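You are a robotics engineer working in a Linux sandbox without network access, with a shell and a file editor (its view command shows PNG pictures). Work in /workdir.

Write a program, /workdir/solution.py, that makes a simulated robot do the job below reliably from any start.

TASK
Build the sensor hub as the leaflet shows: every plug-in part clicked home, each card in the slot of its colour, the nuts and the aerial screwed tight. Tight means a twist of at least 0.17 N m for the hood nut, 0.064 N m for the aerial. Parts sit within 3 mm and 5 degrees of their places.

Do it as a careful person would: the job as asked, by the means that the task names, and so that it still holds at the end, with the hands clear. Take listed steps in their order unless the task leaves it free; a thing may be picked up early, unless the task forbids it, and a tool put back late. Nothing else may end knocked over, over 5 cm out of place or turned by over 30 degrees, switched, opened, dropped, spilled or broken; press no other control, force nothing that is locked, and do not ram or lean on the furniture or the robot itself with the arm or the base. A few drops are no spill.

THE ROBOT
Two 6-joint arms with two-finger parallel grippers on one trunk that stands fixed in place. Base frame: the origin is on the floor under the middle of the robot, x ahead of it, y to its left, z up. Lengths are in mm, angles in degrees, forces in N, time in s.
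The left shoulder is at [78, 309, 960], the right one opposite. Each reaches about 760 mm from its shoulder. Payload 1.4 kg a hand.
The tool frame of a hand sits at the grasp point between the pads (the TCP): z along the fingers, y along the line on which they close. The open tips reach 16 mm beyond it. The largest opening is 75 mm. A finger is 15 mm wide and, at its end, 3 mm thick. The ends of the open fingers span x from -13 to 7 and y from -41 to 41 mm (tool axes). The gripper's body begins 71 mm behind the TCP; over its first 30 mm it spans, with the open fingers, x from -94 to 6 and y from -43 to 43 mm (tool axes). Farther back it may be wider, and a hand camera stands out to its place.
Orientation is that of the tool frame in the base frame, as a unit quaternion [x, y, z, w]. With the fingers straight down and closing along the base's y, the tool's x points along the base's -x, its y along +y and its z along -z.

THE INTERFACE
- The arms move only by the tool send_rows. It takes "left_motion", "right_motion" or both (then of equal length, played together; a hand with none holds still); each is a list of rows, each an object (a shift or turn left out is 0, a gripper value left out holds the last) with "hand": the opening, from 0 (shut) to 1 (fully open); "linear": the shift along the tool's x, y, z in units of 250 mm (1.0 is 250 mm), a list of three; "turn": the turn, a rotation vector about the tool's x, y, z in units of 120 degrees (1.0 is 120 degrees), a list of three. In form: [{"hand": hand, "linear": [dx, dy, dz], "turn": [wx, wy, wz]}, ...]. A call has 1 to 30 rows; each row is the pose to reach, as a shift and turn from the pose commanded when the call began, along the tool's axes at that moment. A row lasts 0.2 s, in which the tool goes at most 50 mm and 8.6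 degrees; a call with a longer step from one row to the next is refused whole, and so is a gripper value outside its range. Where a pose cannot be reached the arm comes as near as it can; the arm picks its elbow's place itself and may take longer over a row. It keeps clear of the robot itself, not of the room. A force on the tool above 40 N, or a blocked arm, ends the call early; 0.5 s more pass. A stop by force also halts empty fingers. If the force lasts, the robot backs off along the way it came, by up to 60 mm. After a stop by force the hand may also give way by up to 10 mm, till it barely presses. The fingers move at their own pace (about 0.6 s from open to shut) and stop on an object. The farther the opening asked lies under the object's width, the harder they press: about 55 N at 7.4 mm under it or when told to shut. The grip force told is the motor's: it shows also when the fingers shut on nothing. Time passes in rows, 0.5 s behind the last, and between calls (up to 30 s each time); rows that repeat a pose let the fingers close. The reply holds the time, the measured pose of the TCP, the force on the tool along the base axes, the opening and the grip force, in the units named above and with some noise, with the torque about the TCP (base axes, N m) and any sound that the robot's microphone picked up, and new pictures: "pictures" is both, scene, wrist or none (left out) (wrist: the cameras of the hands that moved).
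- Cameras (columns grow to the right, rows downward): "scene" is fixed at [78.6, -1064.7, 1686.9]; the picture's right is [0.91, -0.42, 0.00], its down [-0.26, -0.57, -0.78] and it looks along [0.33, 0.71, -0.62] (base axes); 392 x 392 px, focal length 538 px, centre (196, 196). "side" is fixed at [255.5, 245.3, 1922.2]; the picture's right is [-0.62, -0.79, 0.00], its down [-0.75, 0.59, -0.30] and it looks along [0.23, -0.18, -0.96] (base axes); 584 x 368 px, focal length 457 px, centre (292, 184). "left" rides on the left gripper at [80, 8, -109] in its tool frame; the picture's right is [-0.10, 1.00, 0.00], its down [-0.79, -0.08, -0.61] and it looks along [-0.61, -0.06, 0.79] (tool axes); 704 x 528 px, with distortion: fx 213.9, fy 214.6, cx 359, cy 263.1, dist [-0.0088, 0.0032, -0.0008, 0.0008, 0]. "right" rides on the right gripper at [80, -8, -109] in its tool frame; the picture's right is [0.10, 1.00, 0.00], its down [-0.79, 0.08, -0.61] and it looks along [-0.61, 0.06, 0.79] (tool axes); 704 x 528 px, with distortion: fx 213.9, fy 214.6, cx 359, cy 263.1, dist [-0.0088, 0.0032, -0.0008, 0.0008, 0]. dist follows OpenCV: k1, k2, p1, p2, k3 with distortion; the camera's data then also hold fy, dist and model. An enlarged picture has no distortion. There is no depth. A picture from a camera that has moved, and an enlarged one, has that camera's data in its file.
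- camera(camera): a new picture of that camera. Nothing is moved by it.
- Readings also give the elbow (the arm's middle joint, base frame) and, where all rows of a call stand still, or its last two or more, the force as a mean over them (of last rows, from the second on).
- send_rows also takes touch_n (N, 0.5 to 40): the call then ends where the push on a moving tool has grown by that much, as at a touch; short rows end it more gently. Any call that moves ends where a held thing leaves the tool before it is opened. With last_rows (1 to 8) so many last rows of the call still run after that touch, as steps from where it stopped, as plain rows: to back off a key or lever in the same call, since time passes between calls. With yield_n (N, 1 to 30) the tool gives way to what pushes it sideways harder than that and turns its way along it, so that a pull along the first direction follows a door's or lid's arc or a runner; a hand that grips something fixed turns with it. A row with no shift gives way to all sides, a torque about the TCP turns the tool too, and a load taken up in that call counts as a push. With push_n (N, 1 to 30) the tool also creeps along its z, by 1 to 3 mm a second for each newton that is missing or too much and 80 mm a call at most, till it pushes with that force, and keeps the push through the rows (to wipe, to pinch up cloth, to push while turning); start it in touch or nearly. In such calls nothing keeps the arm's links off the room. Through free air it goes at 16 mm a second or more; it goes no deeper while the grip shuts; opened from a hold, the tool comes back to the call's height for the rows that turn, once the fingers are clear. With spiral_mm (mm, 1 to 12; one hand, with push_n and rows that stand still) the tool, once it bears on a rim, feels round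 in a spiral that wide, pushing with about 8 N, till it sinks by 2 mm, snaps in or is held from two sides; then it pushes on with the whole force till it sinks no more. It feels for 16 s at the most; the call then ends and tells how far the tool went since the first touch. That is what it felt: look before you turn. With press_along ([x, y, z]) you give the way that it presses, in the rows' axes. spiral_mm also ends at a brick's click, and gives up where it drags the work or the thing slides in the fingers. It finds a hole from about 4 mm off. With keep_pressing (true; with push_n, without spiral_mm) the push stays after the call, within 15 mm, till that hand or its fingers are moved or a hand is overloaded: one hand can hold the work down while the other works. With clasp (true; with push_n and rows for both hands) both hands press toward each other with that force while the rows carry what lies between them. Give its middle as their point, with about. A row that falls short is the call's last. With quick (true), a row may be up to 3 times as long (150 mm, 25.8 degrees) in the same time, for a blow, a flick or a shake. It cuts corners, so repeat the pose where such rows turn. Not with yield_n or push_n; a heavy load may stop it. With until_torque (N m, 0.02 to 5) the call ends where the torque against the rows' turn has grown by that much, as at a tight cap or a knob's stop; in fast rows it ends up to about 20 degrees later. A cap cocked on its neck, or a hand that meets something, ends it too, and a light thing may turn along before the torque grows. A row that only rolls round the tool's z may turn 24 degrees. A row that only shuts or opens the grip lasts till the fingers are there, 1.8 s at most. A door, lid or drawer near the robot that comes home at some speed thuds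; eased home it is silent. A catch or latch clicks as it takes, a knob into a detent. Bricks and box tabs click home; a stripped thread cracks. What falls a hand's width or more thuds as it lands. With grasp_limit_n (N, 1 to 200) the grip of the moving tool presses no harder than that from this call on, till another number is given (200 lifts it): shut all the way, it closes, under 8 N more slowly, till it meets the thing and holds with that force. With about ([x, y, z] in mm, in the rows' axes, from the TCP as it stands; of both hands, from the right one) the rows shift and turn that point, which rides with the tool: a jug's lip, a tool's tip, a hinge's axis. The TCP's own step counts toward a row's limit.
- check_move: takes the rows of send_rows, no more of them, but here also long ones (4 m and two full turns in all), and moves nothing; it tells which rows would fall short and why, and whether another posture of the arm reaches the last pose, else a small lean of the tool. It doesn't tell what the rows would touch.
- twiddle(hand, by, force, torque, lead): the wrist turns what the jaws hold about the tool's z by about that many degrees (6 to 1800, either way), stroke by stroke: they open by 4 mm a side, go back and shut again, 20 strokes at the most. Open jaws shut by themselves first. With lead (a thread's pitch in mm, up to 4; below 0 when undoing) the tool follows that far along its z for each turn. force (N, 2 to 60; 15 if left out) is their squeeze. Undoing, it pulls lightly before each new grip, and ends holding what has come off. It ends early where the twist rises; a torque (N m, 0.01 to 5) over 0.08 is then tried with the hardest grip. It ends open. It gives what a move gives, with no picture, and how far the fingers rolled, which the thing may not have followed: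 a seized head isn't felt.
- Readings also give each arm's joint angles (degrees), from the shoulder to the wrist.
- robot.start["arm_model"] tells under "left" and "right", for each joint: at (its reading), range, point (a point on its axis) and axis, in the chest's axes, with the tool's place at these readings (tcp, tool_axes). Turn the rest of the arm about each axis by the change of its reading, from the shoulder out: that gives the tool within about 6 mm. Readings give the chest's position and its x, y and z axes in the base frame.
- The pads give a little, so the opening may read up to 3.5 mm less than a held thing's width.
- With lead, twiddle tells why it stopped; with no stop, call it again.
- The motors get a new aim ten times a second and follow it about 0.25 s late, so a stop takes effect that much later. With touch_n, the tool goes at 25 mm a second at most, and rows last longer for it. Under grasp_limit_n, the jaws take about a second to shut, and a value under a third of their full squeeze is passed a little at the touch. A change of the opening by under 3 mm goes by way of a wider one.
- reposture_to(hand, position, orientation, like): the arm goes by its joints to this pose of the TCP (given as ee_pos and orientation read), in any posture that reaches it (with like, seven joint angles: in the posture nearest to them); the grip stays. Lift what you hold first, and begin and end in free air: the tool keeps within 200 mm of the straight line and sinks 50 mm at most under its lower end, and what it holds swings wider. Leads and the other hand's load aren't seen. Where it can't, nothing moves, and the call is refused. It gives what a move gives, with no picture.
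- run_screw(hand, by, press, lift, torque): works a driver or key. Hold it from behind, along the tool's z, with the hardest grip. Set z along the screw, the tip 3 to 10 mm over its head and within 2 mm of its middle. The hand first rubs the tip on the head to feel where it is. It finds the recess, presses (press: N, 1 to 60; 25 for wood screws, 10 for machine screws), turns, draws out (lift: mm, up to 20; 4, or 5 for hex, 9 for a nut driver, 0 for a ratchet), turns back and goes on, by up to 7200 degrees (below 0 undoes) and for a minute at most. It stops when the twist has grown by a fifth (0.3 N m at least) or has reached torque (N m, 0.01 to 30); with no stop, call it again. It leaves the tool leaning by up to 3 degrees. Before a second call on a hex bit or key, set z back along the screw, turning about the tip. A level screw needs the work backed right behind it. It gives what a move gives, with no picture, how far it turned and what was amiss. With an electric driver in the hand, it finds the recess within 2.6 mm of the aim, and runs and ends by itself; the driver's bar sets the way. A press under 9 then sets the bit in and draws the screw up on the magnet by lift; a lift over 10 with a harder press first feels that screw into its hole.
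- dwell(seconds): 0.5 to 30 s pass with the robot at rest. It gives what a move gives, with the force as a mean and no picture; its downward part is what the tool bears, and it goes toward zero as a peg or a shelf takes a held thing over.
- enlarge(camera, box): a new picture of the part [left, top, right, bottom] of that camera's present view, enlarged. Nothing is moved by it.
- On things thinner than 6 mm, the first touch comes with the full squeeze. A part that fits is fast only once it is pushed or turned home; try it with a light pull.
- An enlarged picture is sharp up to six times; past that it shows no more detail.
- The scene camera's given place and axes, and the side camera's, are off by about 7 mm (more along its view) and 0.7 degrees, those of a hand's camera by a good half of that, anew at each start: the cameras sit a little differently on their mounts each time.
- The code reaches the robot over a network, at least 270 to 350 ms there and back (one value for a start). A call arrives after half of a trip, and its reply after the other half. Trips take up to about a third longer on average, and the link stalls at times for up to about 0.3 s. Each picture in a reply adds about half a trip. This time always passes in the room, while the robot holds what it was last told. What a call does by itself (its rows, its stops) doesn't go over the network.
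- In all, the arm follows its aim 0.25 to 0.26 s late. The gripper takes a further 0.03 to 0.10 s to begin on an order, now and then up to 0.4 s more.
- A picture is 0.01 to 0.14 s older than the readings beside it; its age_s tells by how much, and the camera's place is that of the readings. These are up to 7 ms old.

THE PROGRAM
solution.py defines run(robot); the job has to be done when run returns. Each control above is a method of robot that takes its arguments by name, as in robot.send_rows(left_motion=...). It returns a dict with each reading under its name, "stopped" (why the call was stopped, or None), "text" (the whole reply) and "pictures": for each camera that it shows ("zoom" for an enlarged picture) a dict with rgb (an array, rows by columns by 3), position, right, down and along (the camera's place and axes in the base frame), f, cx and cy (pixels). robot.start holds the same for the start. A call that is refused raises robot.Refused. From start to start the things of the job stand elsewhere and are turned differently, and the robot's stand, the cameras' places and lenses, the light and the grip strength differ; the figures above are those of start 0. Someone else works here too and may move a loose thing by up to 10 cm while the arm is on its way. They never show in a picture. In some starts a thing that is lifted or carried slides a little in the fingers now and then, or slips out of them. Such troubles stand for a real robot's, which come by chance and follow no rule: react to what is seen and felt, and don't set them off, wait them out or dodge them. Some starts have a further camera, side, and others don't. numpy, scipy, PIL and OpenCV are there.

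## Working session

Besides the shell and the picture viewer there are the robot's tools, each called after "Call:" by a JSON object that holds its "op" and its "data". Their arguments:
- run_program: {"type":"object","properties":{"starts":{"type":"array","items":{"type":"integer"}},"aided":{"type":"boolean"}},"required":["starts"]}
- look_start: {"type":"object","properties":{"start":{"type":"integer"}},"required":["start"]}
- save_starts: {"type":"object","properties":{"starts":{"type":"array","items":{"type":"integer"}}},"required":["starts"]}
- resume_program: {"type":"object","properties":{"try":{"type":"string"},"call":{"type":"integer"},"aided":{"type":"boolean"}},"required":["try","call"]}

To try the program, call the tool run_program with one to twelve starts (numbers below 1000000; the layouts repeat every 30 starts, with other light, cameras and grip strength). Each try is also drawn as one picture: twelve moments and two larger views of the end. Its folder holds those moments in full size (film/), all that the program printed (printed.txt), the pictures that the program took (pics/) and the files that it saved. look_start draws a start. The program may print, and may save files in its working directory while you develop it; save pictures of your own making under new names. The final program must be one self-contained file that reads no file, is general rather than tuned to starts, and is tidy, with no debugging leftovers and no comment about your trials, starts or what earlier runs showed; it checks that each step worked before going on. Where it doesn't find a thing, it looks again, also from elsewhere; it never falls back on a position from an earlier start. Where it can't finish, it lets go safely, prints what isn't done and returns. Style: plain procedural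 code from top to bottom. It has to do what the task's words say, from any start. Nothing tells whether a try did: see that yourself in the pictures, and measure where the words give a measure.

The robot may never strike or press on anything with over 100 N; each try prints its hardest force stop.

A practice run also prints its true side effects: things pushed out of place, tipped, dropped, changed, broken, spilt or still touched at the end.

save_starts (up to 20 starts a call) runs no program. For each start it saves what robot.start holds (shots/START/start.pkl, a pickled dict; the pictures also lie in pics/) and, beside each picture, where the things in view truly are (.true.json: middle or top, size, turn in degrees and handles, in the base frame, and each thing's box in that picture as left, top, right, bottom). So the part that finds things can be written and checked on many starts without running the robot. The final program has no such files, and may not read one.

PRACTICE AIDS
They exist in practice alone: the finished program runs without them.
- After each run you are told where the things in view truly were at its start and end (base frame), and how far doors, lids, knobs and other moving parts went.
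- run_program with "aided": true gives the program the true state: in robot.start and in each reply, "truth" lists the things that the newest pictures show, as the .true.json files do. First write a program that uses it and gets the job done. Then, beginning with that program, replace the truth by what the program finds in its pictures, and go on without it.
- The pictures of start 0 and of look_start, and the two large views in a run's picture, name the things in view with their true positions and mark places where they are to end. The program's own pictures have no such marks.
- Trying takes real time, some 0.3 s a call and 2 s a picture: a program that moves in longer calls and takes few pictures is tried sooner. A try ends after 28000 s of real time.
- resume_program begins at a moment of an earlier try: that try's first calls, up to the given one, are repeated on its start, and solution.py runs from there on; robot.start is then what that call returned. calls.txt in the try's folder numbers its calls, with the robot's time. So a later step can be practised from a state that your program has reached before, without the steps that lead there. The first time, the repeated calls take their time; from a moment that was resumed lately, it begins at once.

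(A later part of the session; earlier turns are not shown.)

```bash
cd /workdir && cat src/k_handle.py; cat ana/nut13.py
```

```text
# ---------------------------------------------------------------- picking up and putting down

def holding(hand):
    """Whether the fingers still have their thing between them. If not, it counts as lost."""
    arm = ARMS[hand]
    if arm['held'] is not None and arm['width'] < min(3, arm['gripped'] / 2):
        lose(arm['held'])
    return arm['held'] is not None


def see_held(picture, thing, least=0.5):
    """Corrects the pose of a held thing by a picture. A good view also finds it after it has visibly slid in the fingers."""
    if register(picture, thing, least, 20):
        return True
    big, before = thing['kind'] in BIG, {key: WORLD[key].copy() for key in ('state', 'spread')}
    ends, expected = np.outer((0, 2), MIDDLES[thing['kind']]), seen_from(picture, thing)
    slid = np.kron(np.eye(2), inv(own_pose(thing))[:3, :3]) * ((3, 0.5, 3, 0.5, 4, 0.5) if big else (4, 0.5, 4, 1, 8, 1))
    WORLD['spread'][np.ix_(thing['slots'], thing['slots'])] += slid @ slid.T
    seen = register(picture, thing, least + 0.17, 40)
    moved = project(picture, apply(seen_from(picture, thing), ends)) - project(picture, apply(expected, ends))
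    if not seen or (not big and np.abs(moved).max() * expected[2, 3] / picture['f'] < 1.5):
        WORLD.update(before)
    return seen


def turn_aside(thing, hold, width):
    """Closing askew, the fingers turn a thing till it is as wide as they stand. Gives the grasp that has come of that."""
    pose, block = pose_of(thing), block_of(HOLDS[thing['kind']], pose_of(thing))
    for angle in sorted(range(-60, 61, 3), key=abs):
        spin = shift(*block.mean(0)) @ turn(0, 0, angle) @ shift(*-block.mean(0))
        if np.ptp(apply(spin, block) @ (pose @ hold['pose'])[:3, 1]) < width + 3:
            set_pose(thing, spin @ pose, np.zeros(6))
            return hold if abs(angle) < 8 else {**hold, 'pose': inv(spin @ pose) @ pose @ hold['pose'], 'width': width}
    return hold


def close_on(hand, thing, hold):
    """Shuts the fingers on a thing. Tells whether they stopped at its width."""
    grip(hand, 0)
    width = ARMS[hand]['width']
    if not (width > (1.5 if thing['kind'] == 'flex' else 5) if hold['use'] == 'rough' else abs(width + 1 - hold['width']) < 3.5):
        return False
    if hold['use'] == 'rough' and thing['kind'] in BIG:
        hold = turn_aside(thing, hold, width)
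    off = twist(inv(tool_pose(hand)) @ pose_of(thing) @ hold['pose']) * (1, 0, 1, 0, 1, 0)
    set_pose(thing, tool_pose(hand) @ from_twist(off) @ inv(hold['pose']), np.zeros(6), hand)
    slack = np.kron(np.eye(2), hold['pose'][:3, :3]) * (1, 0.4, 1, 0.7, 1.5, 0.7) * (2 if thing['kind'] in CARDS else 1)
    lever = np.eye(6)
    lever[:3, 3:] = np.cross(apply(hold['pose'], vec(0, 0, 12)), np.radians(np.eye(3))).T
    WORLD['spread'][np.ix_(thing['slots'], thing['slots'])] = lever @ slack @ slack.T @ lever.T
    ARMS[hand].update(held=thing, gripped=width, hold=hold)
    return True


def let_go(hand):
    """Opens the fingers as far as there is room, and lifts them off the thing."""
    arm, thing = ARMS[hand], ARMS[hand]['held']
    width, cloud = max(arm['gripped'], arm['hold']['width']), obstacles()
    spare = next((spare for spare in (14, 10, 7) if clearance(gripper(min(75, width + spare)), tool_pose(hand), cloud) > 2), 4)
    set_pose(thing, pose_of(thing), (2, 2, 2, 2, 2, 3))
    arm['held'] = None
    play({hand: [resting(hand)] * 3}, width + spare)
    slide(hand, raised(tool_pose(hand), 45))


def note_touch(hand, point):
    """Corrects an arm's errors by the touch of a point of its tool on the bench.

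    A touch at quite another height casts doubt on how far the fingertips are from the camera; a second one elsewhere, or a third, is believed."""
    def agrees():
        tip, rates = linearised(lambda: tool_pose(hand) @ shift(*point), SLOTS[hand])
        return correct(tip[2:3, :3] @ rates[:3], vec(TABLE - 0.7 - tip[2, 3]), np.full((1, 1), 0.8 ** 2), 12)
    odd = ARMS[hand].pop('odd touches', []) + [tool_pose(hand)[:3, 3]]
    again = len(odd) > 2 or norm(odd[0] - odd[-1]) > 50
    if not agrees():
        slots, farther = SLOTS[hand][[12, 14, 21, 23]], vec(-1.1, 1.7, 1.1, -1.7) * (3 if again else 1)
        WORLD['spread'][np.ix_(slots, slots)] += np.outer(farther, farther)
        if not (again and agrees()):
            ARMS[hand]['odd touches'] = odd


def feel_bench(hand, pose):
    """If there is room, goes on from a pose till the open fingers touch the bench, which tells how high the tool truly is.

    Tells whether there was room."""
    tips = np.array([(x, side * ARMS[hand]['width'] / 2, 16) for x in (-7, 6) for side in (-1, 1)])
    points = apply(pose, tips)
    lowest, drop = np.argmin(points[:, 2]), points[:, 2].min() - TABLE
    if drop > 16 or not WORLD['bench'][cells_of(points)].all() or clearance(gripper(ARMS[hand]['width']), raised(pose, -drop), obstacles(), 3) < 2:
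        return False
    if bear(hand, raised(pose, -drop - 5), points[lowest], 0.5):
        note_touch(hand, tips[lowest])
    return True


def pick(hand, thing, hold):
    """Takes a thing with a grasp, unless it turns out to lie differently. Tells whether it is in the hand.

    The fingers come down along a standing aerial from over its tip. A large thing is not measured from as low as its top."""
    def tool(height):
        return (pose_of(thing) @ shift(0, 0, height) if tall else raised(pose_of(thing), height)) @ hold['pose']
    tall = thing['kind'] == 'aerial' and lean_of(pose_of(thing)) < 45
    planned, edgewise, hemmed = tool(0), hold['use'] == 'give', hemmed_in(thing)
    travel(hand, tool(90 if tall else 55), hold['opening'])
    if not confirm(hand, thing):
        discover(hand)
        return False
    if norm(twist(inv(planned) @ tool(0)) * (1, 1, 1, 2, 2, 2)) > 30:
        thing['surprises'] += 1
        thing['failed'] += [(hand, hold['pose'])] * (thing['surprises'] - 2)
        return False
    for height in (80, 20) if tall else (20,):
        settle(hand, tool(height), 3, 2)
    grazing = thing['kind'] in BIG and camera_pose(hand)[2, 3] < corners_of(thing)[:, 2].max()
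    if not (grazing or observe(hand, thing) or confirm(hand, thing)) or (edgewise and hemmed_in(thing) and not hemmed):
        return False
    thing['failed'].append((hand, hold['pose']))
    thing.update(elusive=False, surprises=0)
    if not edgewise:
        feel_bench(hand, tool(0))
    settle(hand, tool(4 * edgewise), 1.5, 3)
    if edgewise and (hemmed or not feel_bench(hand, tool(0))):
        bear(hand, tool(-1), tool(0)[:3, 3], 0.5)
    sideways, height, _ = miss_of(hand, tool(0), tool(0)[:3, 3])
    if max(sideways, height) < 5.5 and not close_on(hand, thing, hold):
        grip(hand, hold['opening'])
        loosen(thing, looseness(thing['kind'], pose_of(thing)))
    slide(hand, raised(tool_pose(hand), 40))
    if holding(hand):
        thing['failed'].pop()
    return ARMS[hand]['held'] is not None


def put_down(hand, spot):
    """Sets the held thing down on the bench in a pose, and looks where it stands then."""
    thing, rough = ARMS[hand]['held'], ARMS[hand]['hold']['use'] == 'rough'

    def tool(height):
        return raised(spot @ inv(own_pose(thing)), height)
    travel(hand, tool(30))
    if holding(hand):
        if not rough:
            see_held(snap(hand, corners_of(thing), 15), thing)
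        settle(hand, tool(8), 3, 1)
        bear(hand, tool(-2), spot[:3, 3], 0.5)
    if holding(hand):
        let_go(hand)
        thing['failed'] = []
        set_pose(thing, upright(*place_of(thing)[:2], 0, yaw_of(pose_of(thing) @ inv(spot))) @ shift(*-apply(spot, MIDDLES[thing['kind']])[:2], 0)
                 @ spot, looseness(thing['kind'], spot))
        if rough and thing['kind'] not in SCREWED:
            lose(thing)
        if not (thing['found'] and confirm(hand, thing)):
            discover(hand)


def meeting_place(giver, takers):
    """Where in the air the other hand can best take the held card, and with which of the grasps (with their costs)."""
    taker, held, side = OTHER[giver], inv(own_pose(ARMS[giver]['held'])), SIDE[giver]
    turns = np.array([pointing(side * yaw, tilt) @ turn(0, 0, roll) for yaw in (-30, 0, 30, 60, 90)
                      for tilt in range(0, 91, 15) for roll in range(-120, 121, 20)])
    tools = np.concatenate([shift(x, side * y, 940) @ turns for x in (340, 400, 460) for y in (0, 80)])
    options, cloud = [], obstacles()
    for cost, hold in takers:
        giving = tools @ inv(hold['pose']) @ held
        apart = side * ((giving - tools) @ vec(-40, 0, -166, 1))[:, 1]
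        costs = (cost + meeting_cost(held, hold) + reach_cost(giver, giving) + reach_cost(taker, tools) + reach_cost(taker, tools @ shift(0, 0, -50))
                 + np.maximum(0, 200 - apart) / 60 + (tools[:, 2, 2] + giving[:, 2, 2] + 2) ** 2)
        options += [(costs[i], giving[i], tools[i], hold) for i in np.argsort(costs)[:12] if costs[i] < np.inf]
    for _, giving, taking, hold in sorted(options, key=first):
        if (min(clearance(gripper(75), pose, cloud) for pose in (giving, taking)) >= 20
                and clearance(WRIST, taking, arm_points(giver, joints_for(giver, giving))) > 10):
            return giving, hold
    return None, None


def hand_over(giver, job):
    """Passes a card that is held by its edges to the other hand, which takes its grip block."""
    taker, card, holds = OTHER[giver], ARMS[giver]['held'], fitting_grasps(job['kind'])
    see_held(snap(giver, corners_of(card), 15), card)
    costs = fitting_costs(job, holds)[HANDS.index(taker)]
    giving, hold = meeting_place(giver, [(costs[i], holds[i]) for i in np.argsort(costs)[:8] if costs[i] < np.inf])
    if giving is None:
        return False

    def tool(back):
        return pose_of(card) @ hold['pose'] @ shift(0, 0, -back)
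    travel(giver, giving)
    if holding(giver):
        see_held(snap(giver, corners_of(card), 15), card)
        travel(taker, tool(60), hold['width'] + 16, alone=False)
    for back in (22, 0):
        if not holding(giver):
            return False
        see_held(snap(taker, corners_of(card), 25), card, 0.42)
        settle(taker, tool(back), 3 if back else 1.2, 3)
    if not close_on(taker, card, hold):
        grip(taker, hold['width'] + 16)
        slide(taker, tool_pose(taker) @ shift(0, 0, -60))
        return False
    ARMS[giver]['held'] = None
    grip(giver, 75)
    slide(giver, tool_pose(giver) @ shift(0, 0, -70))
    return holding(taker)


def set_aside(hand):
    """Puts whatever the hand holds down on a free spot."""
    if holding(hand):
        thing, cloud = ARMS[hand]['held'], obstacles()
        rests = resting_poses(thing['kind'])[:3 if thing['kind'] in CARDS else 5] + [grounded('board', pose_of(thing))] * (thing is the('board'))
        spots, numbers, costs = spots_for(thing, rests)
        tools = spots @ inv(own_pose(thing))
        costs += reach_cost(hand, tools) + 10 * (tools[:, 2, 2] + 1) + 5 * ((numbers == 0) == (thing['kind'] in CARDS))
        for i in np.argsort(costs)[:600]:
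            if costs[i] < np.inf and crowding(ARMS[hand]['width'] + 12, raised(tools[i], 2), cloud) < np.inf:
                return put_down(hand, spots[i])
        if len(spots):
            put_down(hand, spots[np.argmin(costs)])


def lying_in(outlines, thing):
    """The loose things, besides one, that lie in or beside an area."""
    near = distance_from(footprints(outlines)) < MARGIN
    return [other for other in known(thing, the('chassis')) if not other['home'] and (near & footprints([corners_of(other)])).any()]


def shift_to(spot, hand, thing, hold):
    """Moves a thing to a spot on the bench. A large one first gets room made for it."""
    if thing['kind'] in BIG:
        clear_area([apply(spot, CORNERS[thing['kind']])], thing)
    if thing['found'] and not lying_in([apply(spot, CORNERS[thing['kind']])], thing) and pick(hand, thing, hold):
        if ARMS[hand]['hold'] is hold:
            put_down(hand, spot)
        set_aside(hand)


def move_away(in_the_way):
    """Moves parts to where they can be taken for their jobs later, until in_the_way() names none that can be moved."""
    for _ in range(24):
        look_for_lost()
        for thing in sorted(in_the_way(), key=lambda thing: (len(thing['failed']), thing['kind'] not in BIG)):
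            jobs = [job for job in JOBS if job['kind'] == thing['kind']]
            cost, hand, hold, spot = plan(thing, min(jobs, key=lambda job: abs(place_of(thing)[1] / 5 + job['pose'][0, 3])), must_move=True)
            if np.isfinite(cost):
                shift_to(spot, hand, thing, hold)
                break
        else:
            break


def clear_area(outlines, owner):
    """Moves the parts out of an area that a thing needs."""
    kept = WORLD['kept']
    WORLD['kept'] = kept + [points + MARGIN * unit(points - points.mean(0)) for points in outlines]
    move_away(lambda: lying_in(outlines, owner))
    WORLD['kept'] = kept


def make_way(thing):
    """Moves the parts that lie beside a thing, or between it and the nearer arm. Tells whether any was moved."""
    way = min(((shoulder(hand)[:3, 3] - place_of(thing)) * (1, 1, 0) for hand in HANDS), key=norm)
    lane = [apply(upright(*place_of(thing), np.degrees(np.arctan2(way[1], way[0]))), box((-25, 160), (-30, 30), (0, 1), 'table')['points'])]
    before = len(lying_in(lane, thing))
    clear_area(lane, thing)
    return len(lying_in(lane, thing)) < before


def raking(thing, lying, back, height):
    """The tool's pose, turned as given, with the fingertips just past the far edge of a thing's top, or so far back and up from there."""
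    way, corners = unit(lying[:3, 2] * (1, 1, 0)), corners_of(thing)
    top = corners[corners[:, 2] > corners[:, 2].max() - 3]
    middle = top.mean(0)
    return shift(*middle + way * (((top - middle) @ way).max() + 6 - back) + (0, 0, 2 + height)) @ lying @ shift(0, 0, -16)


def raking_turn(thing):
    """The hand and the turn of its tool that can best draw a thing in, with the gripper and the forearm clear of the others."""
    cloud, options = obstacles(thing), []
    for hand, yaw, tilt, roll in itertools.product(HANDS, range(-30, 31, 10), range(46, 71, 3), (-90, 90)):
        way = (place_of(thing) - shoulder(hand)[:3, 3])[:2]
        lying = pointing(np.degrees(np.arctan2(way[1], way[0])) + yaw, tilt) @ turn(0, 0, roll)
        if norm(way) > 630 and (cost := approach_cost(hand, raking(thing, lying, 0, 0))) < np.inf:
            options.append((cost + (tilt / 25) ** 2 + (yaw / 20) ** 2, hand, lying))
    others = cKDTree(cloud)
    for _, hand, lying in sorted(options, key=first):
        if all(clearance(gripper(0), raised(pose, 50), cloud + (0, 0, 50)) > 2 and others.query(link_points(hand, joints_for(hand, pose)))[0].min() > 12
               for pose in (raking(thing, lying, back, 0) for back in (0, 25, 50))):
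            return hand, lying
    return None, None


def draw_nearer(thing):
    """Lays the shut fingers on their side over a small part that no grasp reaches, and draws it in. Tells whether it could try."""
    hand, lying = (None, None) if thing['kind'] in BIG + ('aerial',) else raking_turn(thing)
    if hand is None:
        return False
    travel(hand, raking(thing, lying, 40, 55), 0)
    if confirm(hand, thing):
        for height in (22, 8):
            settle(hand, raking(thing, lying, 0, height), 2.5, 3)
            observe(hand, thing)
        point = apply(raking(thing, lying, 0, 0), vec(0, 0, 16))
        bear(hand, raking(thing, lying, 0, -2), point, 1.5)
        play({hand: leading(hand, line(hand, raking(thing, lying, 50, -2), step=10), 6) - 1.5 * yielding(hand, point)[:, 2]})
        slide(hand, raised(tool_pose(hand), 55))
        lose(thing)
    look_for_lost()
    return True


def out_of_reach():
    """The small parts that will be hard to take when their turn has come."""
    def cost(thing):
        cloud = hub_points(next(job for job in JOBS[::-1] if job['kind'] == thing['kind']))
        return picking_costs(thing, carrying_grasps(thing['kind'], pose_of(thing), 15), cloud).min()
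    return [thing for thing in known() if thing['kind'] not in BIG + ('aerial',) and len(thing['failed']) < 3 and cost(thing) > 8]


def on_hub():
    """The small parts that lie loose on the hub."""
    return [thing for thing in lying_in([corners_of(the('chassis'))], None) if perched(thing['kind'], pose_of(thing)) and len(thing['failed']) < 6]


def fetch(job):
    """Gets a part for a job into a hand, held so that it can go into its place. Gives that hand, or None."""
    for _ in range(26):
        move_away(lambda: [thing for thing in on_hub() if thing['kind'] != job['kind']])
        if not search(job['kind']):
            return None
        loose = [thing for thing in known() if thing['kind'] == job['kind'] and not thing['home']]
        fallen = [thing for thing in on_hub() if thing['kind'] == job['kind']]
        cost, hand, hold, spot, thing = min(((*plan(thing, job), thing) for thing in fallen or loose), key=first)
        if np.isinf(cost):
            if not (make_way(thing) or draw_nearer(thing)):
                lose(thing)
        elif spot is not None:
            shift_to(spot, hand, thing, hold)
        elif pick(hand, thing, hold):
            if hold['use'] == 'fit':
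                return hand
            if hand_over(hand, job):
                return OTHER[hand]
            set_aside(hand)
    return None
exec(open('/workdir/ana/aer10.py').read().split("if __name__=='__main__':\n    load('033")[0])
for n,u in ((518,(329,373)),(520,(287,340)),(655,(430,371)),(663,(120,257))):
    load('034_446','j11'); N=[t for t in things_of('nut') if not t['found']][0]
    p=pic('034_446',n); c=hues(p)
    for hull in blobs(c,'black'):
        if cv2.pointPolygonTest(hull,u,False)>=0: 
            middle = centroid(hull)
            ring = np.concatenate([np.linspace(a, b, int(norm(a - b) / 2) + 1) for a, b in zip(hull, np.roll(hull, 1, 0))])
            _, s, b = sample(c, (ring + 6 * unit(ring - middle))[None])[0].T
            print(n,np.percentile(100*s,(10,40,70,90)),np.percentile(100*b,(10,40,70,90)))
            ps=silhouette_poses(p,'nut',hull,0); print('   ',[(round(lean_of(q)),round(best_match(p,N,[q])[0])) for q in ps], recognise(p,N,ps), place_of(N), lean_of(pose_of(N)))
```

```bash
cd /workdir && cat src/j_grasps.py; cat src/g_look.py; cat dev/t15.py; cat m.sh
```

```text
# ---------------------------------------------------------------- choosing grasps

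# The block that the fingers pinch: its middle, length and width, its foot and top, and how low the fingertips go on it.
HOLDS = {'relay': (0, 0, 15, 28, 0, 27, 13), 'fuse': (0, 0, 26, 10, 0, 18, 11), 'flex': (0, 0, 24, 12, 0, 12, 7.2),
         'terminal': (0, 0, 22, 14, 0, 18, 11), 'board': (-3, 8, 22, 39, 0, 24.4, 6), 'hood': (0, 0, 56, 18, LID, LID + 16, LID + 3),
         'nut': (0, 0, 24, 24, 0, 14, 3.5), 'aerial': (0, 0, 15, 15, 0, 28, 7), **{colour: (0, 0, 12, 32, 34, 44, 35) for colour in CARDS}}
LEAD_END = (-5.5, 0, 9.7, 3.8, 31.2, 38, 31.5)
TILTS = (-35, -24, -12, 0, 10, 20, 28, 36, 43, 48, 52, 55, 57, 59, 62, 66)
FLAT_TILTS = (70, 74, 78)
SCREWED = ('nut', 'aerial')
PLUGGED = CARDS + tuple(SOCKETS)
# From how high a part has to come straight down to its place.
HEADROOM = {kind: 80 if kind == 'hood' else 70 if kind == 'board' else 45 if kind in CARDS else 20 for kind in HOLDS}
CHANCE = np.random.default_rng(0)
STAGING = 3.0
MARGIN = 7.0
OPEN_GRIPPER = edge_points(gripper(75))
# The leaflet's steps: the kind of part, the thing it goes on, and its place on that thing.
JOBS = [{'kind': kind, 'base': base, 'pose': shift(*place), 'done': False, 'failed': []} for kind, base, place in [
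    ('board', 'chassis', (0, 0, PLATE + 10.6)),
    *[(kind, 'board', (x, y, 0)) for kind in CARDS + ('relay', 'fuse') for x, y in PLACES[kind]],
    ('hood', 'chassis', (0, 24, PLATE + 1.8)),
    *[('nut', 'hood', (x, 0, LID)) for x, _ in POSTS],
    *[(kind, 'board', (x, y, 0)) for kind in ('flex', 'terminal') for x, y in PLACES[kind]],
    ('aerial', 'hood', (75, 0, LID + 3))]]


def goal_of(job):
    return pose_of(the(job['base'])) @ job['pose']


def on_chassis(job):
    """The drawn place of a job's part on the chassis."""
    return job['pose'] if job['base'] == 'chassis' else on_chassis(next(base for base in JOBS if base['kind'] == job['base'])) @ job['pose']


def pinch(x, y, low, heading, tilt):
    """The tool's pose with the fingertips over a point and their lowest corner at a height."""
    corner = 6.5 * np.clip(tilt / 40, -1, 1)
    rise = (6.5 - abs(corner)) * abs(np.sin(np.radians(tilt)))
    return shift(x, y, low + rise) @ pointing(heading, tilt) @ shift(0.5 - corner, 0, -16)


def grasp(use, pose, width, tilt, cost=0.0, family=None):
    """A way to hold a thing: what it serves for, the tool's pose in the thing's frame, the width pinched, and a cost."""
    return {'use': use, 'pose': pose, 'width': width, 'cost': cost + (tilt / 36) ** 2 + 0.5 * (tilt < 0), 'family': family}


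def fitting_grasps(kind):
    """The grasps with which a part can be put in its place."""
    x, y, length, width, _, _, low = HOLDS[kind]
    tilts = (0, 4, 8, 12) if kind in SCREWED else TILTS[1:] if kind in BIG else TILTS[1:-4]
    return [grasp('fit', pinch(x, y, low, heading, tilt), length if heading % 180 else width, tilt,
                  tilt / 4 * (kind in SCREWED), (heading % SYMMETRY.get(kind, 360), tilt))
            for heading in range(0, 360, 20 if kind in SCREWED else 90) for tilt in tilts]


def edge_grasps(kind):
    """The grasps across a lying card's side edges, which leave its grip block free for the other hand."""
    return [grasp('give', inv(rest) @ pinch(*apply(rest, vec(0, 0, 23))[:2], TABLE + 0.5, heading, tilt), 56, tilt)
            for rest in resting_poses(kind)[1:3] for heading in (0, 180) for tilt in TILTS[1:-7]]


def block_of(hold, pose):
    x, y, length, width, foot, top, _ = hold
    return apply(pose, np.array(list(itertools.product(span(x, length), span(y, width), (foot, top)))))


def carrying_grasps(kind, pose, step):
    """The grasps from above on a thing in any pose. A rough one is askew, and turns the thing as it closes.

    To reach far, the hand leans till its camera all but touches the bench, and nips a near edge or the end of a lead."""
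    grasps, ground = [], apply(pose, MIDDLES[kind] * (1, 1, 0))[2] if lean_of(pose) < 20 and kind == 'board' else TABLE
    level = pose[:3, np.argmin(np.abs(pose[2, :3]) + (0.1, 0, 0.2))]
    for hold in [HOLDS[kind]] + [LEAD_END] * (kind == 'flex' and lean_of(pose) < 20):
        x, y, _, width, foot, top, low = hold
        block, middle = block_of(hold, pose), apply(pose, vec(x, y, 0.4 * foot + 0.6 * top))
        low = max(TABLE + 1.5, block[:, 2].max() - (4.5 if kind in CARDS else max(top - low, 9)))
        for angle, tilt in itertools.product(range(0, 360, step), TILTS[-3:] if hold is LEAD_END else TILTS + FLAT_TILTS * (kind == 'hood')):
            heading = np.degrees(np.arctan2(level[1], level[0])) + angle
            ahead = turn(0, 0, heading)[:3, 0]
            height = max(low, min(ground + 3 + 2.9 * (tilt - 55), block[:, 2].max() - (7 if kind in BIG else 4.5)))
            near = np.sort((block - middle) @ ahead)[3] + 4
            for back in (0, near) if tilt > 55 and near < -2 and kind not in BIG + SCREWED else (0,):
                tool, extra = pinch(*(middle + back * ahead)[:2], height, heading, tilt), 4 * (back < 0) + 4 * (hold is LEAD_END)
                if kind in SCREWED and lean_of(pose) < 45:
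                    grasps.append(grasp('rough', inv(pose) @ tool, width, tilt, 0, tilt))
                elif (across := np.ptp(block @ tool[:3, 1])) < (55 if tilt > 60 and angle % 90 else 62):
                    grasps.append(grasp('rough' if angle % 90 or extra else 'carry', inv(pose) @ tool, across, tilt, 0.5 + 4 * (angle % 90 > 0) + extra, tilt))
    return grasps


def crowding(opening, pose, cloud, roomy=4.0):
    gap = clearance(gripper(min(opening, 75)), pose, cloud, roomy)
    return 2.5 * (1 - gap / roomy) ** 2 if gap > 0 else np.inf


def setbacks(failures, grasps):
    """For each hand and grasp, a cost for the times that one like it has failed."""
    costs, poses = np.zeros((2, len(grasps))), np.array([each['pose'] for each in grasps])
    for hand, failed in failures:
        costs[HANDS.index(hand)] += 2 * (np.linalg.norm(twist(inv(failed) @ poses)[:, 3:], axis=1) < 15)
    return costs


def hub_pose():
    """Where the chassis is, or is being taken."""
    return WORLD.get('goal', pose_of(the('chassis')))


def hub_points(job):
    """Points on the hub as it will be when a job's turn has come."""
    before = next(i for i, other in enumerate(JOBS) if other is job)
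    return apply(hub_pose(), np.concatenate([SKINS['chassis']] + [
        apply(on_chassis(other), SKINS[other['kind']]) for i, other in enumerate(JOBS) if i < before or other['done']]))


def turning_range(hand, place, hold, most=4.5):
    """The longest run of headings, clockwise, through which a hand can turn a part at a place."""
    angles = np.arange(360, -360, -5)
    tools = place @ np.array([upright(0, 0, 2, angle) for angle in angles]) @ hold
    return max((run[1:] for run in np.split(angles, np.flatnonzero(approach_cost(hand, tools) > most))), key=len)


def fitting_costs(job, grasps):
    """For each hand and grasp, the cost of finishing a job with it."""
    place, cloud, costs = hub_pose() @ on_chassis(job), hub_points(job), np.full((2, len(grasps)), np.inf)
    if 'goal' not in WORLD:
        cloud = np.concatenate([cloud, obstacles(*[thing for thing in THINGS if thing['home'] or thing['kind'] in ('chassis', job['kind'])])])
    tools = place @ np.array([each['pose'] for each in grasps])
    reaches = np.array([approach_cost(hand, tools, HEADROOM[job['kind']]) for hand in HANDS]) + pushing_cost(tools) * (job['kind'] in PLUGGED)
    for family in {each['family'] for each in grasps if each['use'] == 'fit'}:
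        alike = [i for i, each in enumerate(grasps) if each['family'] == family]
        if job['kind'] in SCREWED:
            sweeps = vec(*[5 * len(turning_range(hand, place, grasps[alike[0]]['pose'], 2)) for hand in HANDS])
            cost = np.where(sweeps > 40, (240 / (sweeps + 1)) ** 2 - 1, np.inf)
        else:
            cost = np.min([reaches[:, i] + crowding(grasps[i]['width'] + 4, tools[i], cloud, 2.5) for i in alike], 0)
        costs[:, alike] = cost[:, None] + grasps[alike[0]]['cost']
    costs += setbacks(job['failed'], grasps)
    for i, each in enumerate(grasps):
        if each['use'] == 'give':
            for h in (0, 1):
                takers = [j for j in np.argsort(costs[1 - h]) if grasps[j]['use'] == 'fit' and costs[1 - h, j] < np.inf][:4]
                costs[h, i] = min([costs[1 - h, j] + meeting_cost(each['pose'], grasps[j]) for j in takers], default=np.inf)
    return costs


def meeting_cost(giver, taker):
    """How near two grippers come when both are on a card."""
    lifted = shift(0, 0, 2 * TABLE)
    return crowding(taker['width'] + 16, lifted @ taker['pose'], apply(lifted @ giver, OPEN_GRIPPER), 14)


def hemmed_in(thing):
    """Whether the fingertips may not get down beside a card: it rests on something, or they did not before."""
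    return place_of(thing)[2] > TABLE + 7 or abs(lean_of(pose_of(thing)) - 81) > 11 or len(thing['failed']) > 0


def picking_costs(thing, grasps, cloud):
    """For each hand and grasp, the cost of taking a thing from where it is. Notes how far the fingers should open."""
    tools = pose_of(thing) @ np.array([each['pose'] for each in grasps])
    costs = np.array([approach_cost(hand, tools) for hand in HANDS])
    for i, (each, tool) in enumerate(zip(grasps, tools)):
        if costs[:, i].min() < np.inf:
            cost, each['opening'] = np.inf, 75
            for spare in (16, 11, 7):
                if cost > (16 - spare) / 7 and abs(tool[2, 1]) < 0.6:
                    cost, each['opening'] = min((cost, each['opening']), (
                        crowding(each['width'] + spare, tool, cloud, 3) + (16 - spare) / 7, each['width'] + spare))
            costs[:, i] += cost + each['cost'] + 8 * (each['use'] == 'give' and hemmed_in(thing))
    return costs + setbacks(thing['failed'], grasps)


def movable_for(thing):
    """The small things that could be cleared away to make room for a large one that is still to be picked up."""
    return [other for other in known() if thing['kind'] in BIG and not thing['hand'] and not other['home'] and other['kind'] not in BIG + ('aerial',)]


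def spots_for(thing, rests):
    """Poses in which a thing could be put down with room round it, which rest each is, and their costs."""
    kind, movable = thing['kind'], movable_for(thing)
    taken = footprints([corners_of(other) for other in known(thing, *movable) if not other['hand']] + WORLD['kept'])
    room, parts = distance_from(taken | ~WORLD['bench']), np.array([place_of(other) for other in movable]).reshape(-1, 3)
    radii = vec(*[norm(np.ptp(corners_of(other), axis=0)[:2]) / 2 for other in movable])
    low, high = CORNERS[kind].min(0), CORNERS[kind].max(0)
    lattice = np.array(list(itertools.product(*[np.linspace(a, b, int((b - a) / 25) + 2) for a, b in zip(low, high)])))
    places = GRID[25:125:4, 55:345:4].reshape(-1, 3) * (1, 1, 0)
    places = places[room[cells_of(places)] > 15]
    spots, numbers, costs = [], [], []
    for (number, rest), yaw in itertools.product(enumerate(rests), range(0, 360, 15)):
        turned = turn(0, 0, yaw) @ rest
        gap = room[cells_of(places[:, None] + apply(turned, lattice))].min(1)
        here, gap = places[gap > 8], gap[gap > 8]
        local = apply(inv(turned), parts - here[:, None])
        covered = (np.maximum(low - local, local - high)[..., :2].max(2) < radii + 8).sum(1)
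        spots.append(turned + np.pad(here[..., None], ((0, 0), (0, 1), (3, 0))))
        numbers.append(np.full(len(here), number))
        costs.append((np.maximum(0, (25 if kind in BIG else 40) - gap) / 20) ** 2 + covered + number * (kind in BIG)
                     + np.linalg.norm((here - place_of(thing))[:, :2], axis=1) / 600)
    spots, numbers, costs = map(np.concatenate, (spots, numbers, costs))
    chosen = np.argsort(costs + 7 * CHANCE.random(len(costs)))[:2000]
    return spots[chosen], numbers[chosen], costs[chosen]


def plan(thing, job, must_move=False):
    """The cheapest way to get a thing to where a job needs it, putting it down up to twice for a new grasp.

    Gives the cost and the first step: a hand, a grasp, and the pose in which to put the thing down, or None."""
    kind, pose = thing['kind'], pose_of(thing)
    grasps = fitting_grasps(kind) + (edge_grasps(kind) if kind in CARDS else [])
    last, now = fitting_costs(job, grasps), picking_costs(thing, grasps, obstacles())
    h, i = np.unravel_index(np.argmin(now + last), now.shape)
    direct = np.inf if must_move else now[h, i] + last[h, i], HANDS[h], grasps[i], None
    if direct[0] < STAGING + 2 * last.min() + 0.5:
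        return direct
    fallen = kind not in CARDS and lean_of(pose) > 45
    rests = resting_poses(kind)[:5 if fallen else 1] if kind not in CARDS else resting_poses(kind)[slice(7, 11) if lean_of(pose) > 140 else slice(1, 3)]
    rests += [grounded(kind, pose)] * (kind == 'board')
    others = carrying_grasps(kind, pose, 15)
    costs, tilts = picking_costs(thing, others, obstacles()), vec(*[each['family'] for each in others])
    ranked = [np.where(tilts == tilt, row, np.inf) for row in costs for tilt in TILTS + FLAT_TILTS]
    best = sorted({i for row in ranked for i in np.argsort(row)[:6 if fallen else 3] if row[i] < np.inf})
    later = [each for rest in rests[kind not in SCREWED:] if fallen or kind in SCREWED
             for each in carrying_grasps(kind, rest, 90) if each['cost'] > 1]
    grasps += [others[i] for i in best] + later
    now = np.hstack([now, costs[:, best], np.full((2, len(later)), np.inf)])
    last = np.hstack([last, np.full((2, len(grasps) - last.shape[1]), np.inf)])
    cloud = obstacles(thing, *movable_for(thing))
    if must_move:
        last, cloud = np.minimum(last, 25), np.concatenate([cloud, hub_points(job)])
    return min(direct, plan_by_table(thing, rests, grasps, now, last, cloud), key=first)


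def plan_by_table(thing, rests, grasps, now, last, cloud):
    """The cheapest plan with stops on the bench, given the costs of each grasp now and at the last, and what is in the way."""
    spots, numbers, price = spots_for(thing, rests)
    if not len(spots):
        return np.inf, None, None, None
    tools, own = np.array([each['pose'] for each in grasps]), vec(*[each['cost'] for each in grasps])
    there, checked = np.full((len(spots), 2, len(grasps)), np.inf, np.float32), set()
    for (number, rest), (i, each) in itertools.product(enumerate(rests), enumerate(grasps)):
        if abs((rest @ tools[i])[2, 1]) < 0.2 and (cost := crowding(each['width'] + 10, rest @ tools[i], cloud[:0], 3)) < np.inf:
            for h, hand in enumerate(HANDS):
                there[numbers == number, h, i] = cost + approach_cost(hand, spots[numbers == number] @ tools[i])
    for _ in range(250):
        held, stages = last, []
        for _ in range(2):
            onward = (there + own + held).reshape(len(spots), -1)
            via = there + (onward.min(1) + price + STAGING)[:, None, None]
            stages.insert(0, (via, onward, held < last))
            held = np.minimum(last, via.min(0))
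        total = now + via.min(0)
        h, i = taken = np.unravel_index(np.argmin(total), total.shape)
        visits = []
        for via, onward, staged in stages:
            spot = np.argmin(via[:, taken[0], taken[1]])
            visits.append((spot, taken[1]))
            taken = np.unravel_index(np.argmin(onward[spot]), last.shape)
            visits.append((spot, taken[1]))
            if not staged[taken]:
                break
        if np.isinf(total[h, i]) or checked >= set(visits):
            return total[h, i], HANDS[h], grasps[i], spots[visits[0][0]]
        for spot, j in set(visits) - checked:
            cost = crowding(grasps[j]['width'] + 14, spots[spot] @ tools[j] @ shift(0, 0, -3), cloud, 6)
            there[spot, :, j] += cost * (cost > 0.3)
            price[np.linalg.norm((spots - spots[spot])[:, :2, 3], axis=1) < 30] += 0.2 * (cost > 1)
        checked |= set(visits)
    return np.inf, None, None, None


# ---------------------------------------------------------------- looking with the hand cameras

def snap(hand, points, margin=0.0):
    """An enlarged picture from the hand's camera that shows the points, with a margin (mm) round them."""
    local = apply(inv(camera_pose(hand)), np.atleast_2d(points))
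    depth = np.maximum(local[:, 2:], 30)
    pixels, room = local[:, :2] / depth * 214 + (359, 263), margin * 214 / depth
    low, high = np.maximum((pixels - room).min(0), 0), np.minimum((pixels + room).max(0), (704, 528))
    half = np.clip(((high - low) / (704, 528)).max(), 1 / 6, 1) * vec(352, 264)
    middle = np.clip((low + high) / 2, half, (704, 528) - half)
    return enlarged(hand, [*(middle - half), *(middle + half)])


def enlarged(hand, corners):
    picture = dict(call('enlarge', camera=hand, box=[float(value) for value in corners])['pictures']['zoom'])
    given = frame(picture['position'], np.stack([picture['right'], picture['down'], picture['along']], 1))
    picture.update(hand=hand, q=unchain(hand, inv(shoulder(hand)) @ given @ inv(mount(hand))), width=ARMS[hand]['width'])
    return picture


def seen_from(picture, thing):
    if thing['hand'] == picture['hand']:
        return inv(lens(picture['hand'])) @ own_pose(thing)
    return inv(camera_pose(picture['hand'], picture['q'])) @ pose_of(thing)


def scenery(picture, thing=None):
    """The fingers and the other things in view, in the camera's frame."""
    hand = picture['hand']
    scene = [(finger_shape(picture['width']), inv(lens(hand))),
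             (gripper(ARMS[OTHER[hand]]['width']), inv(camera_pose(hand, picture['q'])) @ tool_pose(OTHER[hand]))]
    scene += [(SHAPES[other['kind']], seen_from(picture, other)) for other in known(thing)]
    corners = [apply(pose, np.concatenate([body['points'] for body in shape])) for shape, pose in scene]
    size = picture['rgb'].shape[1::-1]
    return [item for item, points in zip(scene, corners) if points[:, 2].max() > 20
            and (project(picture, points).max(0) > 0).all() and (project(picture, points).min(0) < size).all()]


def measure(picture, shape, function, slots, others, least, gate, start=None):
    """Fits a shape whose pose in the camera's frame is a function of the state, and corrects the state by it."""
    guess, rates = linearised(function, slots)
    expected = rates @ WORLD['spread'] @ rates.T
    doubt = np.sqrt(np.linalg.eigvalsh(expected[:3, :3]).max()) * picture['f'] / max(guess[2, 3], 60)
    search = min(4 * doubt + 6, 200) if start is None else 6
    pose, share, found, noise = fit(picture, shape, guess, 4 * expected + np.diag([0.25] * 6), others, search, start)
    return share >= least and correct(rates, found, noise, gate)


def register(picture, thing, least=0.55, gate=50, start=None):
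    slots = [SLOTS[hand] for hand in {picture['hand'], thing['hand']} - {None}] + [thing['slots']]
    slots = np.concatenate(slots + [the('chassis')['slots']] * bool(thing['home']))
    return measure(picture, SHAPES[thing['kind']], lambda: seen_from(picture, thing), slots, scenery(picture, thing), least, gate, start)


def observe(hand, thing, margin=10, least=0.55):
    """Takes a picture of a thing and corrects its pose. Tells whether it was seen where it should be."""
    return register(snap(hand, apply(pose_of(thing), CORNERS[thing['kind']]), margin), thing, least)


def find_fingers(hand):
    """Finds how the camera sits on the hand, from the fingers in its picture."""
    picture = snap(hand, apply(tool_pose(hand), np.array([(0, -ARMS[hand]['width'] / 2, 0), (0, ARMS[hand]['width'] / 2, 0)])), 40)
    shape, guess, spread = finger_shape(picture['width']), inv(lens(hand)), np.diag(4 * ARM_SPREAD[21:] ** 2)
    fits = [fit(picture, shape, guess, spread, (), 60, shift(0, 0, away) @ guess) for away in range(-12, 13, 4)]
    measure(picture, shape, lambda: inv(lens(hand)), SLOTS[hand][21:], (), 0.66, 60, max(fits, key=lambda each: each[1])[0])
def main(robot):
    DBG['cap'] = 2600
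    begin(robot); log(os.getcwd()); attempt(prepare); checkpoint('survey')
    attempt(place_chassis); checkpoint('placed')
    do_jobs()
#!/bin/bash
cd /workdir; cat src/[a-y]_*.py dev/dbg.py "$@" > solution.py; python3 -m py_compile solution.py; date
```

```bash
cd /workdir && export OMP_NUM_THREADS=1 OPENBLAS_NUM_THREADS=1 && cp -r src src_034 && cat tools/ed.py && cat ana/aer10.py | head -40 && cat ana/far2.py | head -40 && grep -n "def sample" -A8 src/d_vision.py && grep -n "def in_frame" -A5 src/d_vision.py
```

```text
def sub(f,a,b,n=1):
    f='/workdir/'+f; s=open(f).read(); assert a in s,(f,a); open(f,'w').write(s.replace(a,b) if n==0 else s.replace(a,b,n))
def cut(f,a,b,new):
    """replaces from a up to (not including) b; b None = end of file"""
    f='/workdir/'+f; s=open(f).read(); i=s.index(a); j=len(s) if b is None else s.index(b,i+1); open(f,'w').write(s[:i]+new+s[j:])
exec(open('/workdir/ana/far2.py').read().split("if __name__")[0])
def pic(r,n):
    name='/workdir/runs/%s/p%04d'%(r.replace('_','_start'),n)
    d = pickle.load(open(name + '.pkl', 'rb')); d['rgb'] = cv2.imread(glob.glob(name+'.[pj][np]g')[0])[..., ::-1].copy(); return d
if __name__=='__main__':
    load('033_433','j18'); A=the('aerial'); print(pose_of(A)[:3,3]); P0=pose_of(A); A['found']=False
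    for n in (1127,1129,1131):
        p=pic('033_433',n); c=hues(p)
        print(n,'collars',[(centroid(h),np.ptp(on_level(p,h,TABLE+6),axis=0).max().round()) for h in blobs(c,'collar')][:4], 'over',len(list(over_collars(p,c))))
        for h,r in patches(p,c,'aerial'):
            view=inv(camera_pose(p['hand'],p['q'])); pts=np.concatenate([b['points'] for b in SHAPES['aerial'][1:]])
            print('   patch',centroid(h),on_level(p,centroid(h),TABLE+40),len(silhouette_poses(p,'aerial',h,r)),[round(max(covering(p,view,pts,shift(0,0,743)@turn(0,0,y)@turn(0,l,0),h)[0] for y in range(0,360,12)),2) for l in (0,10,15,20,25,30,40,90)])
    p=pic('033_433',1126)
    for l in (0,13,20,26):
        ps=[P0@turn(0,0,y)@turn(0,l,0) for y in range(0,360,45)]
        s,seen,_=best_match(p,A,ps)
        if seen is not None: W=camera_pose('right',p['q'])@seen; print(l,s,lean_of(W),W[:3,3])
import sys,pickle,glob,numpy as np,cv2
exec(''.join(open(f).read() for f in sorted(glob.glob('/workdir/src/[a-y]_*.py'))))
np.set_printoptions(precision=1,suppress=True,linewidth=200)
def load(r,ck):
    w,a,t,n=pickle.load(open('/workdir/runs/%s/ck_%s.pkl'%(r.replace('_','_start'),ck),'rb')); WORLD.clear(); WORLD.update(w); ARMS.update(a); THINGS[:]=t
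    for j,d in zip(JOBS,pickle.load(open('/workdir/runs/%s/jobs_%s.pkl'%(r.replace('_','_start'),ck),'rb'))): j['done']=d
if __name__=='__main__':
    load('030_24','j07')
    print('err',WORLD['state'][27:42]); L=WORLD['leaflet']; print(L[L[:,2]<741][::4,:2].T.round())
    for th in known():
        if th['kind'] in('fuse','hood') and not th['home']:
            g=carrying_grasps(th['kind'],pose_of(th),15); T=pose_of(th)@np.array([e['pose'] for e in g]); q=joints_for('right',T); rc=approach_cost('right',T)
            print(th['kind'],place_of(th),len(g),np.isfinite(rc).sum())
            pc=picking_costs(th,g,obstacles())
            for i in np.argsort(-np.minimum(leeway(q),20)-q[:,2]/100)[:8]:
                print('  ',g[i]['use'],g[i]['family'],round(g[i]['width']),q[i],round(rc[i],1),pc[1,i],'gap',round(clearance(gripper(min(75,g[i]['width']+7)),T[i],obstacles()),1),'leaflet',round(clearance(gripper(min(75,g[i]['width']+7)),T[i],L),1))
23:def sample(image, pixels):
24-    where = (pixels - 0.5).astype(np.float32)
25-    return cv2.remap(image, where[..., 0], where[..., 1], cv2.INTER_LINEAR, borderMode=cv2.BORDER_REPLICATE)
26-
27-
28-def in_frame(picture, pixels, border=3):
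29-    height, width = picture['rgb'].shape[:2]
30-    return ((pixels > border) & (pixels < (width - border, height - border))).all(-1)
31-
28:def in_frame(picture, pixels, border=3):
29-    height, width = picture['rgb'].shape[:2]
30-    return ((pixels > border) & (pixels < (width - border, height - border))).all(-1)
31-
32-
33-def cast(picture, scene, pixels):
```

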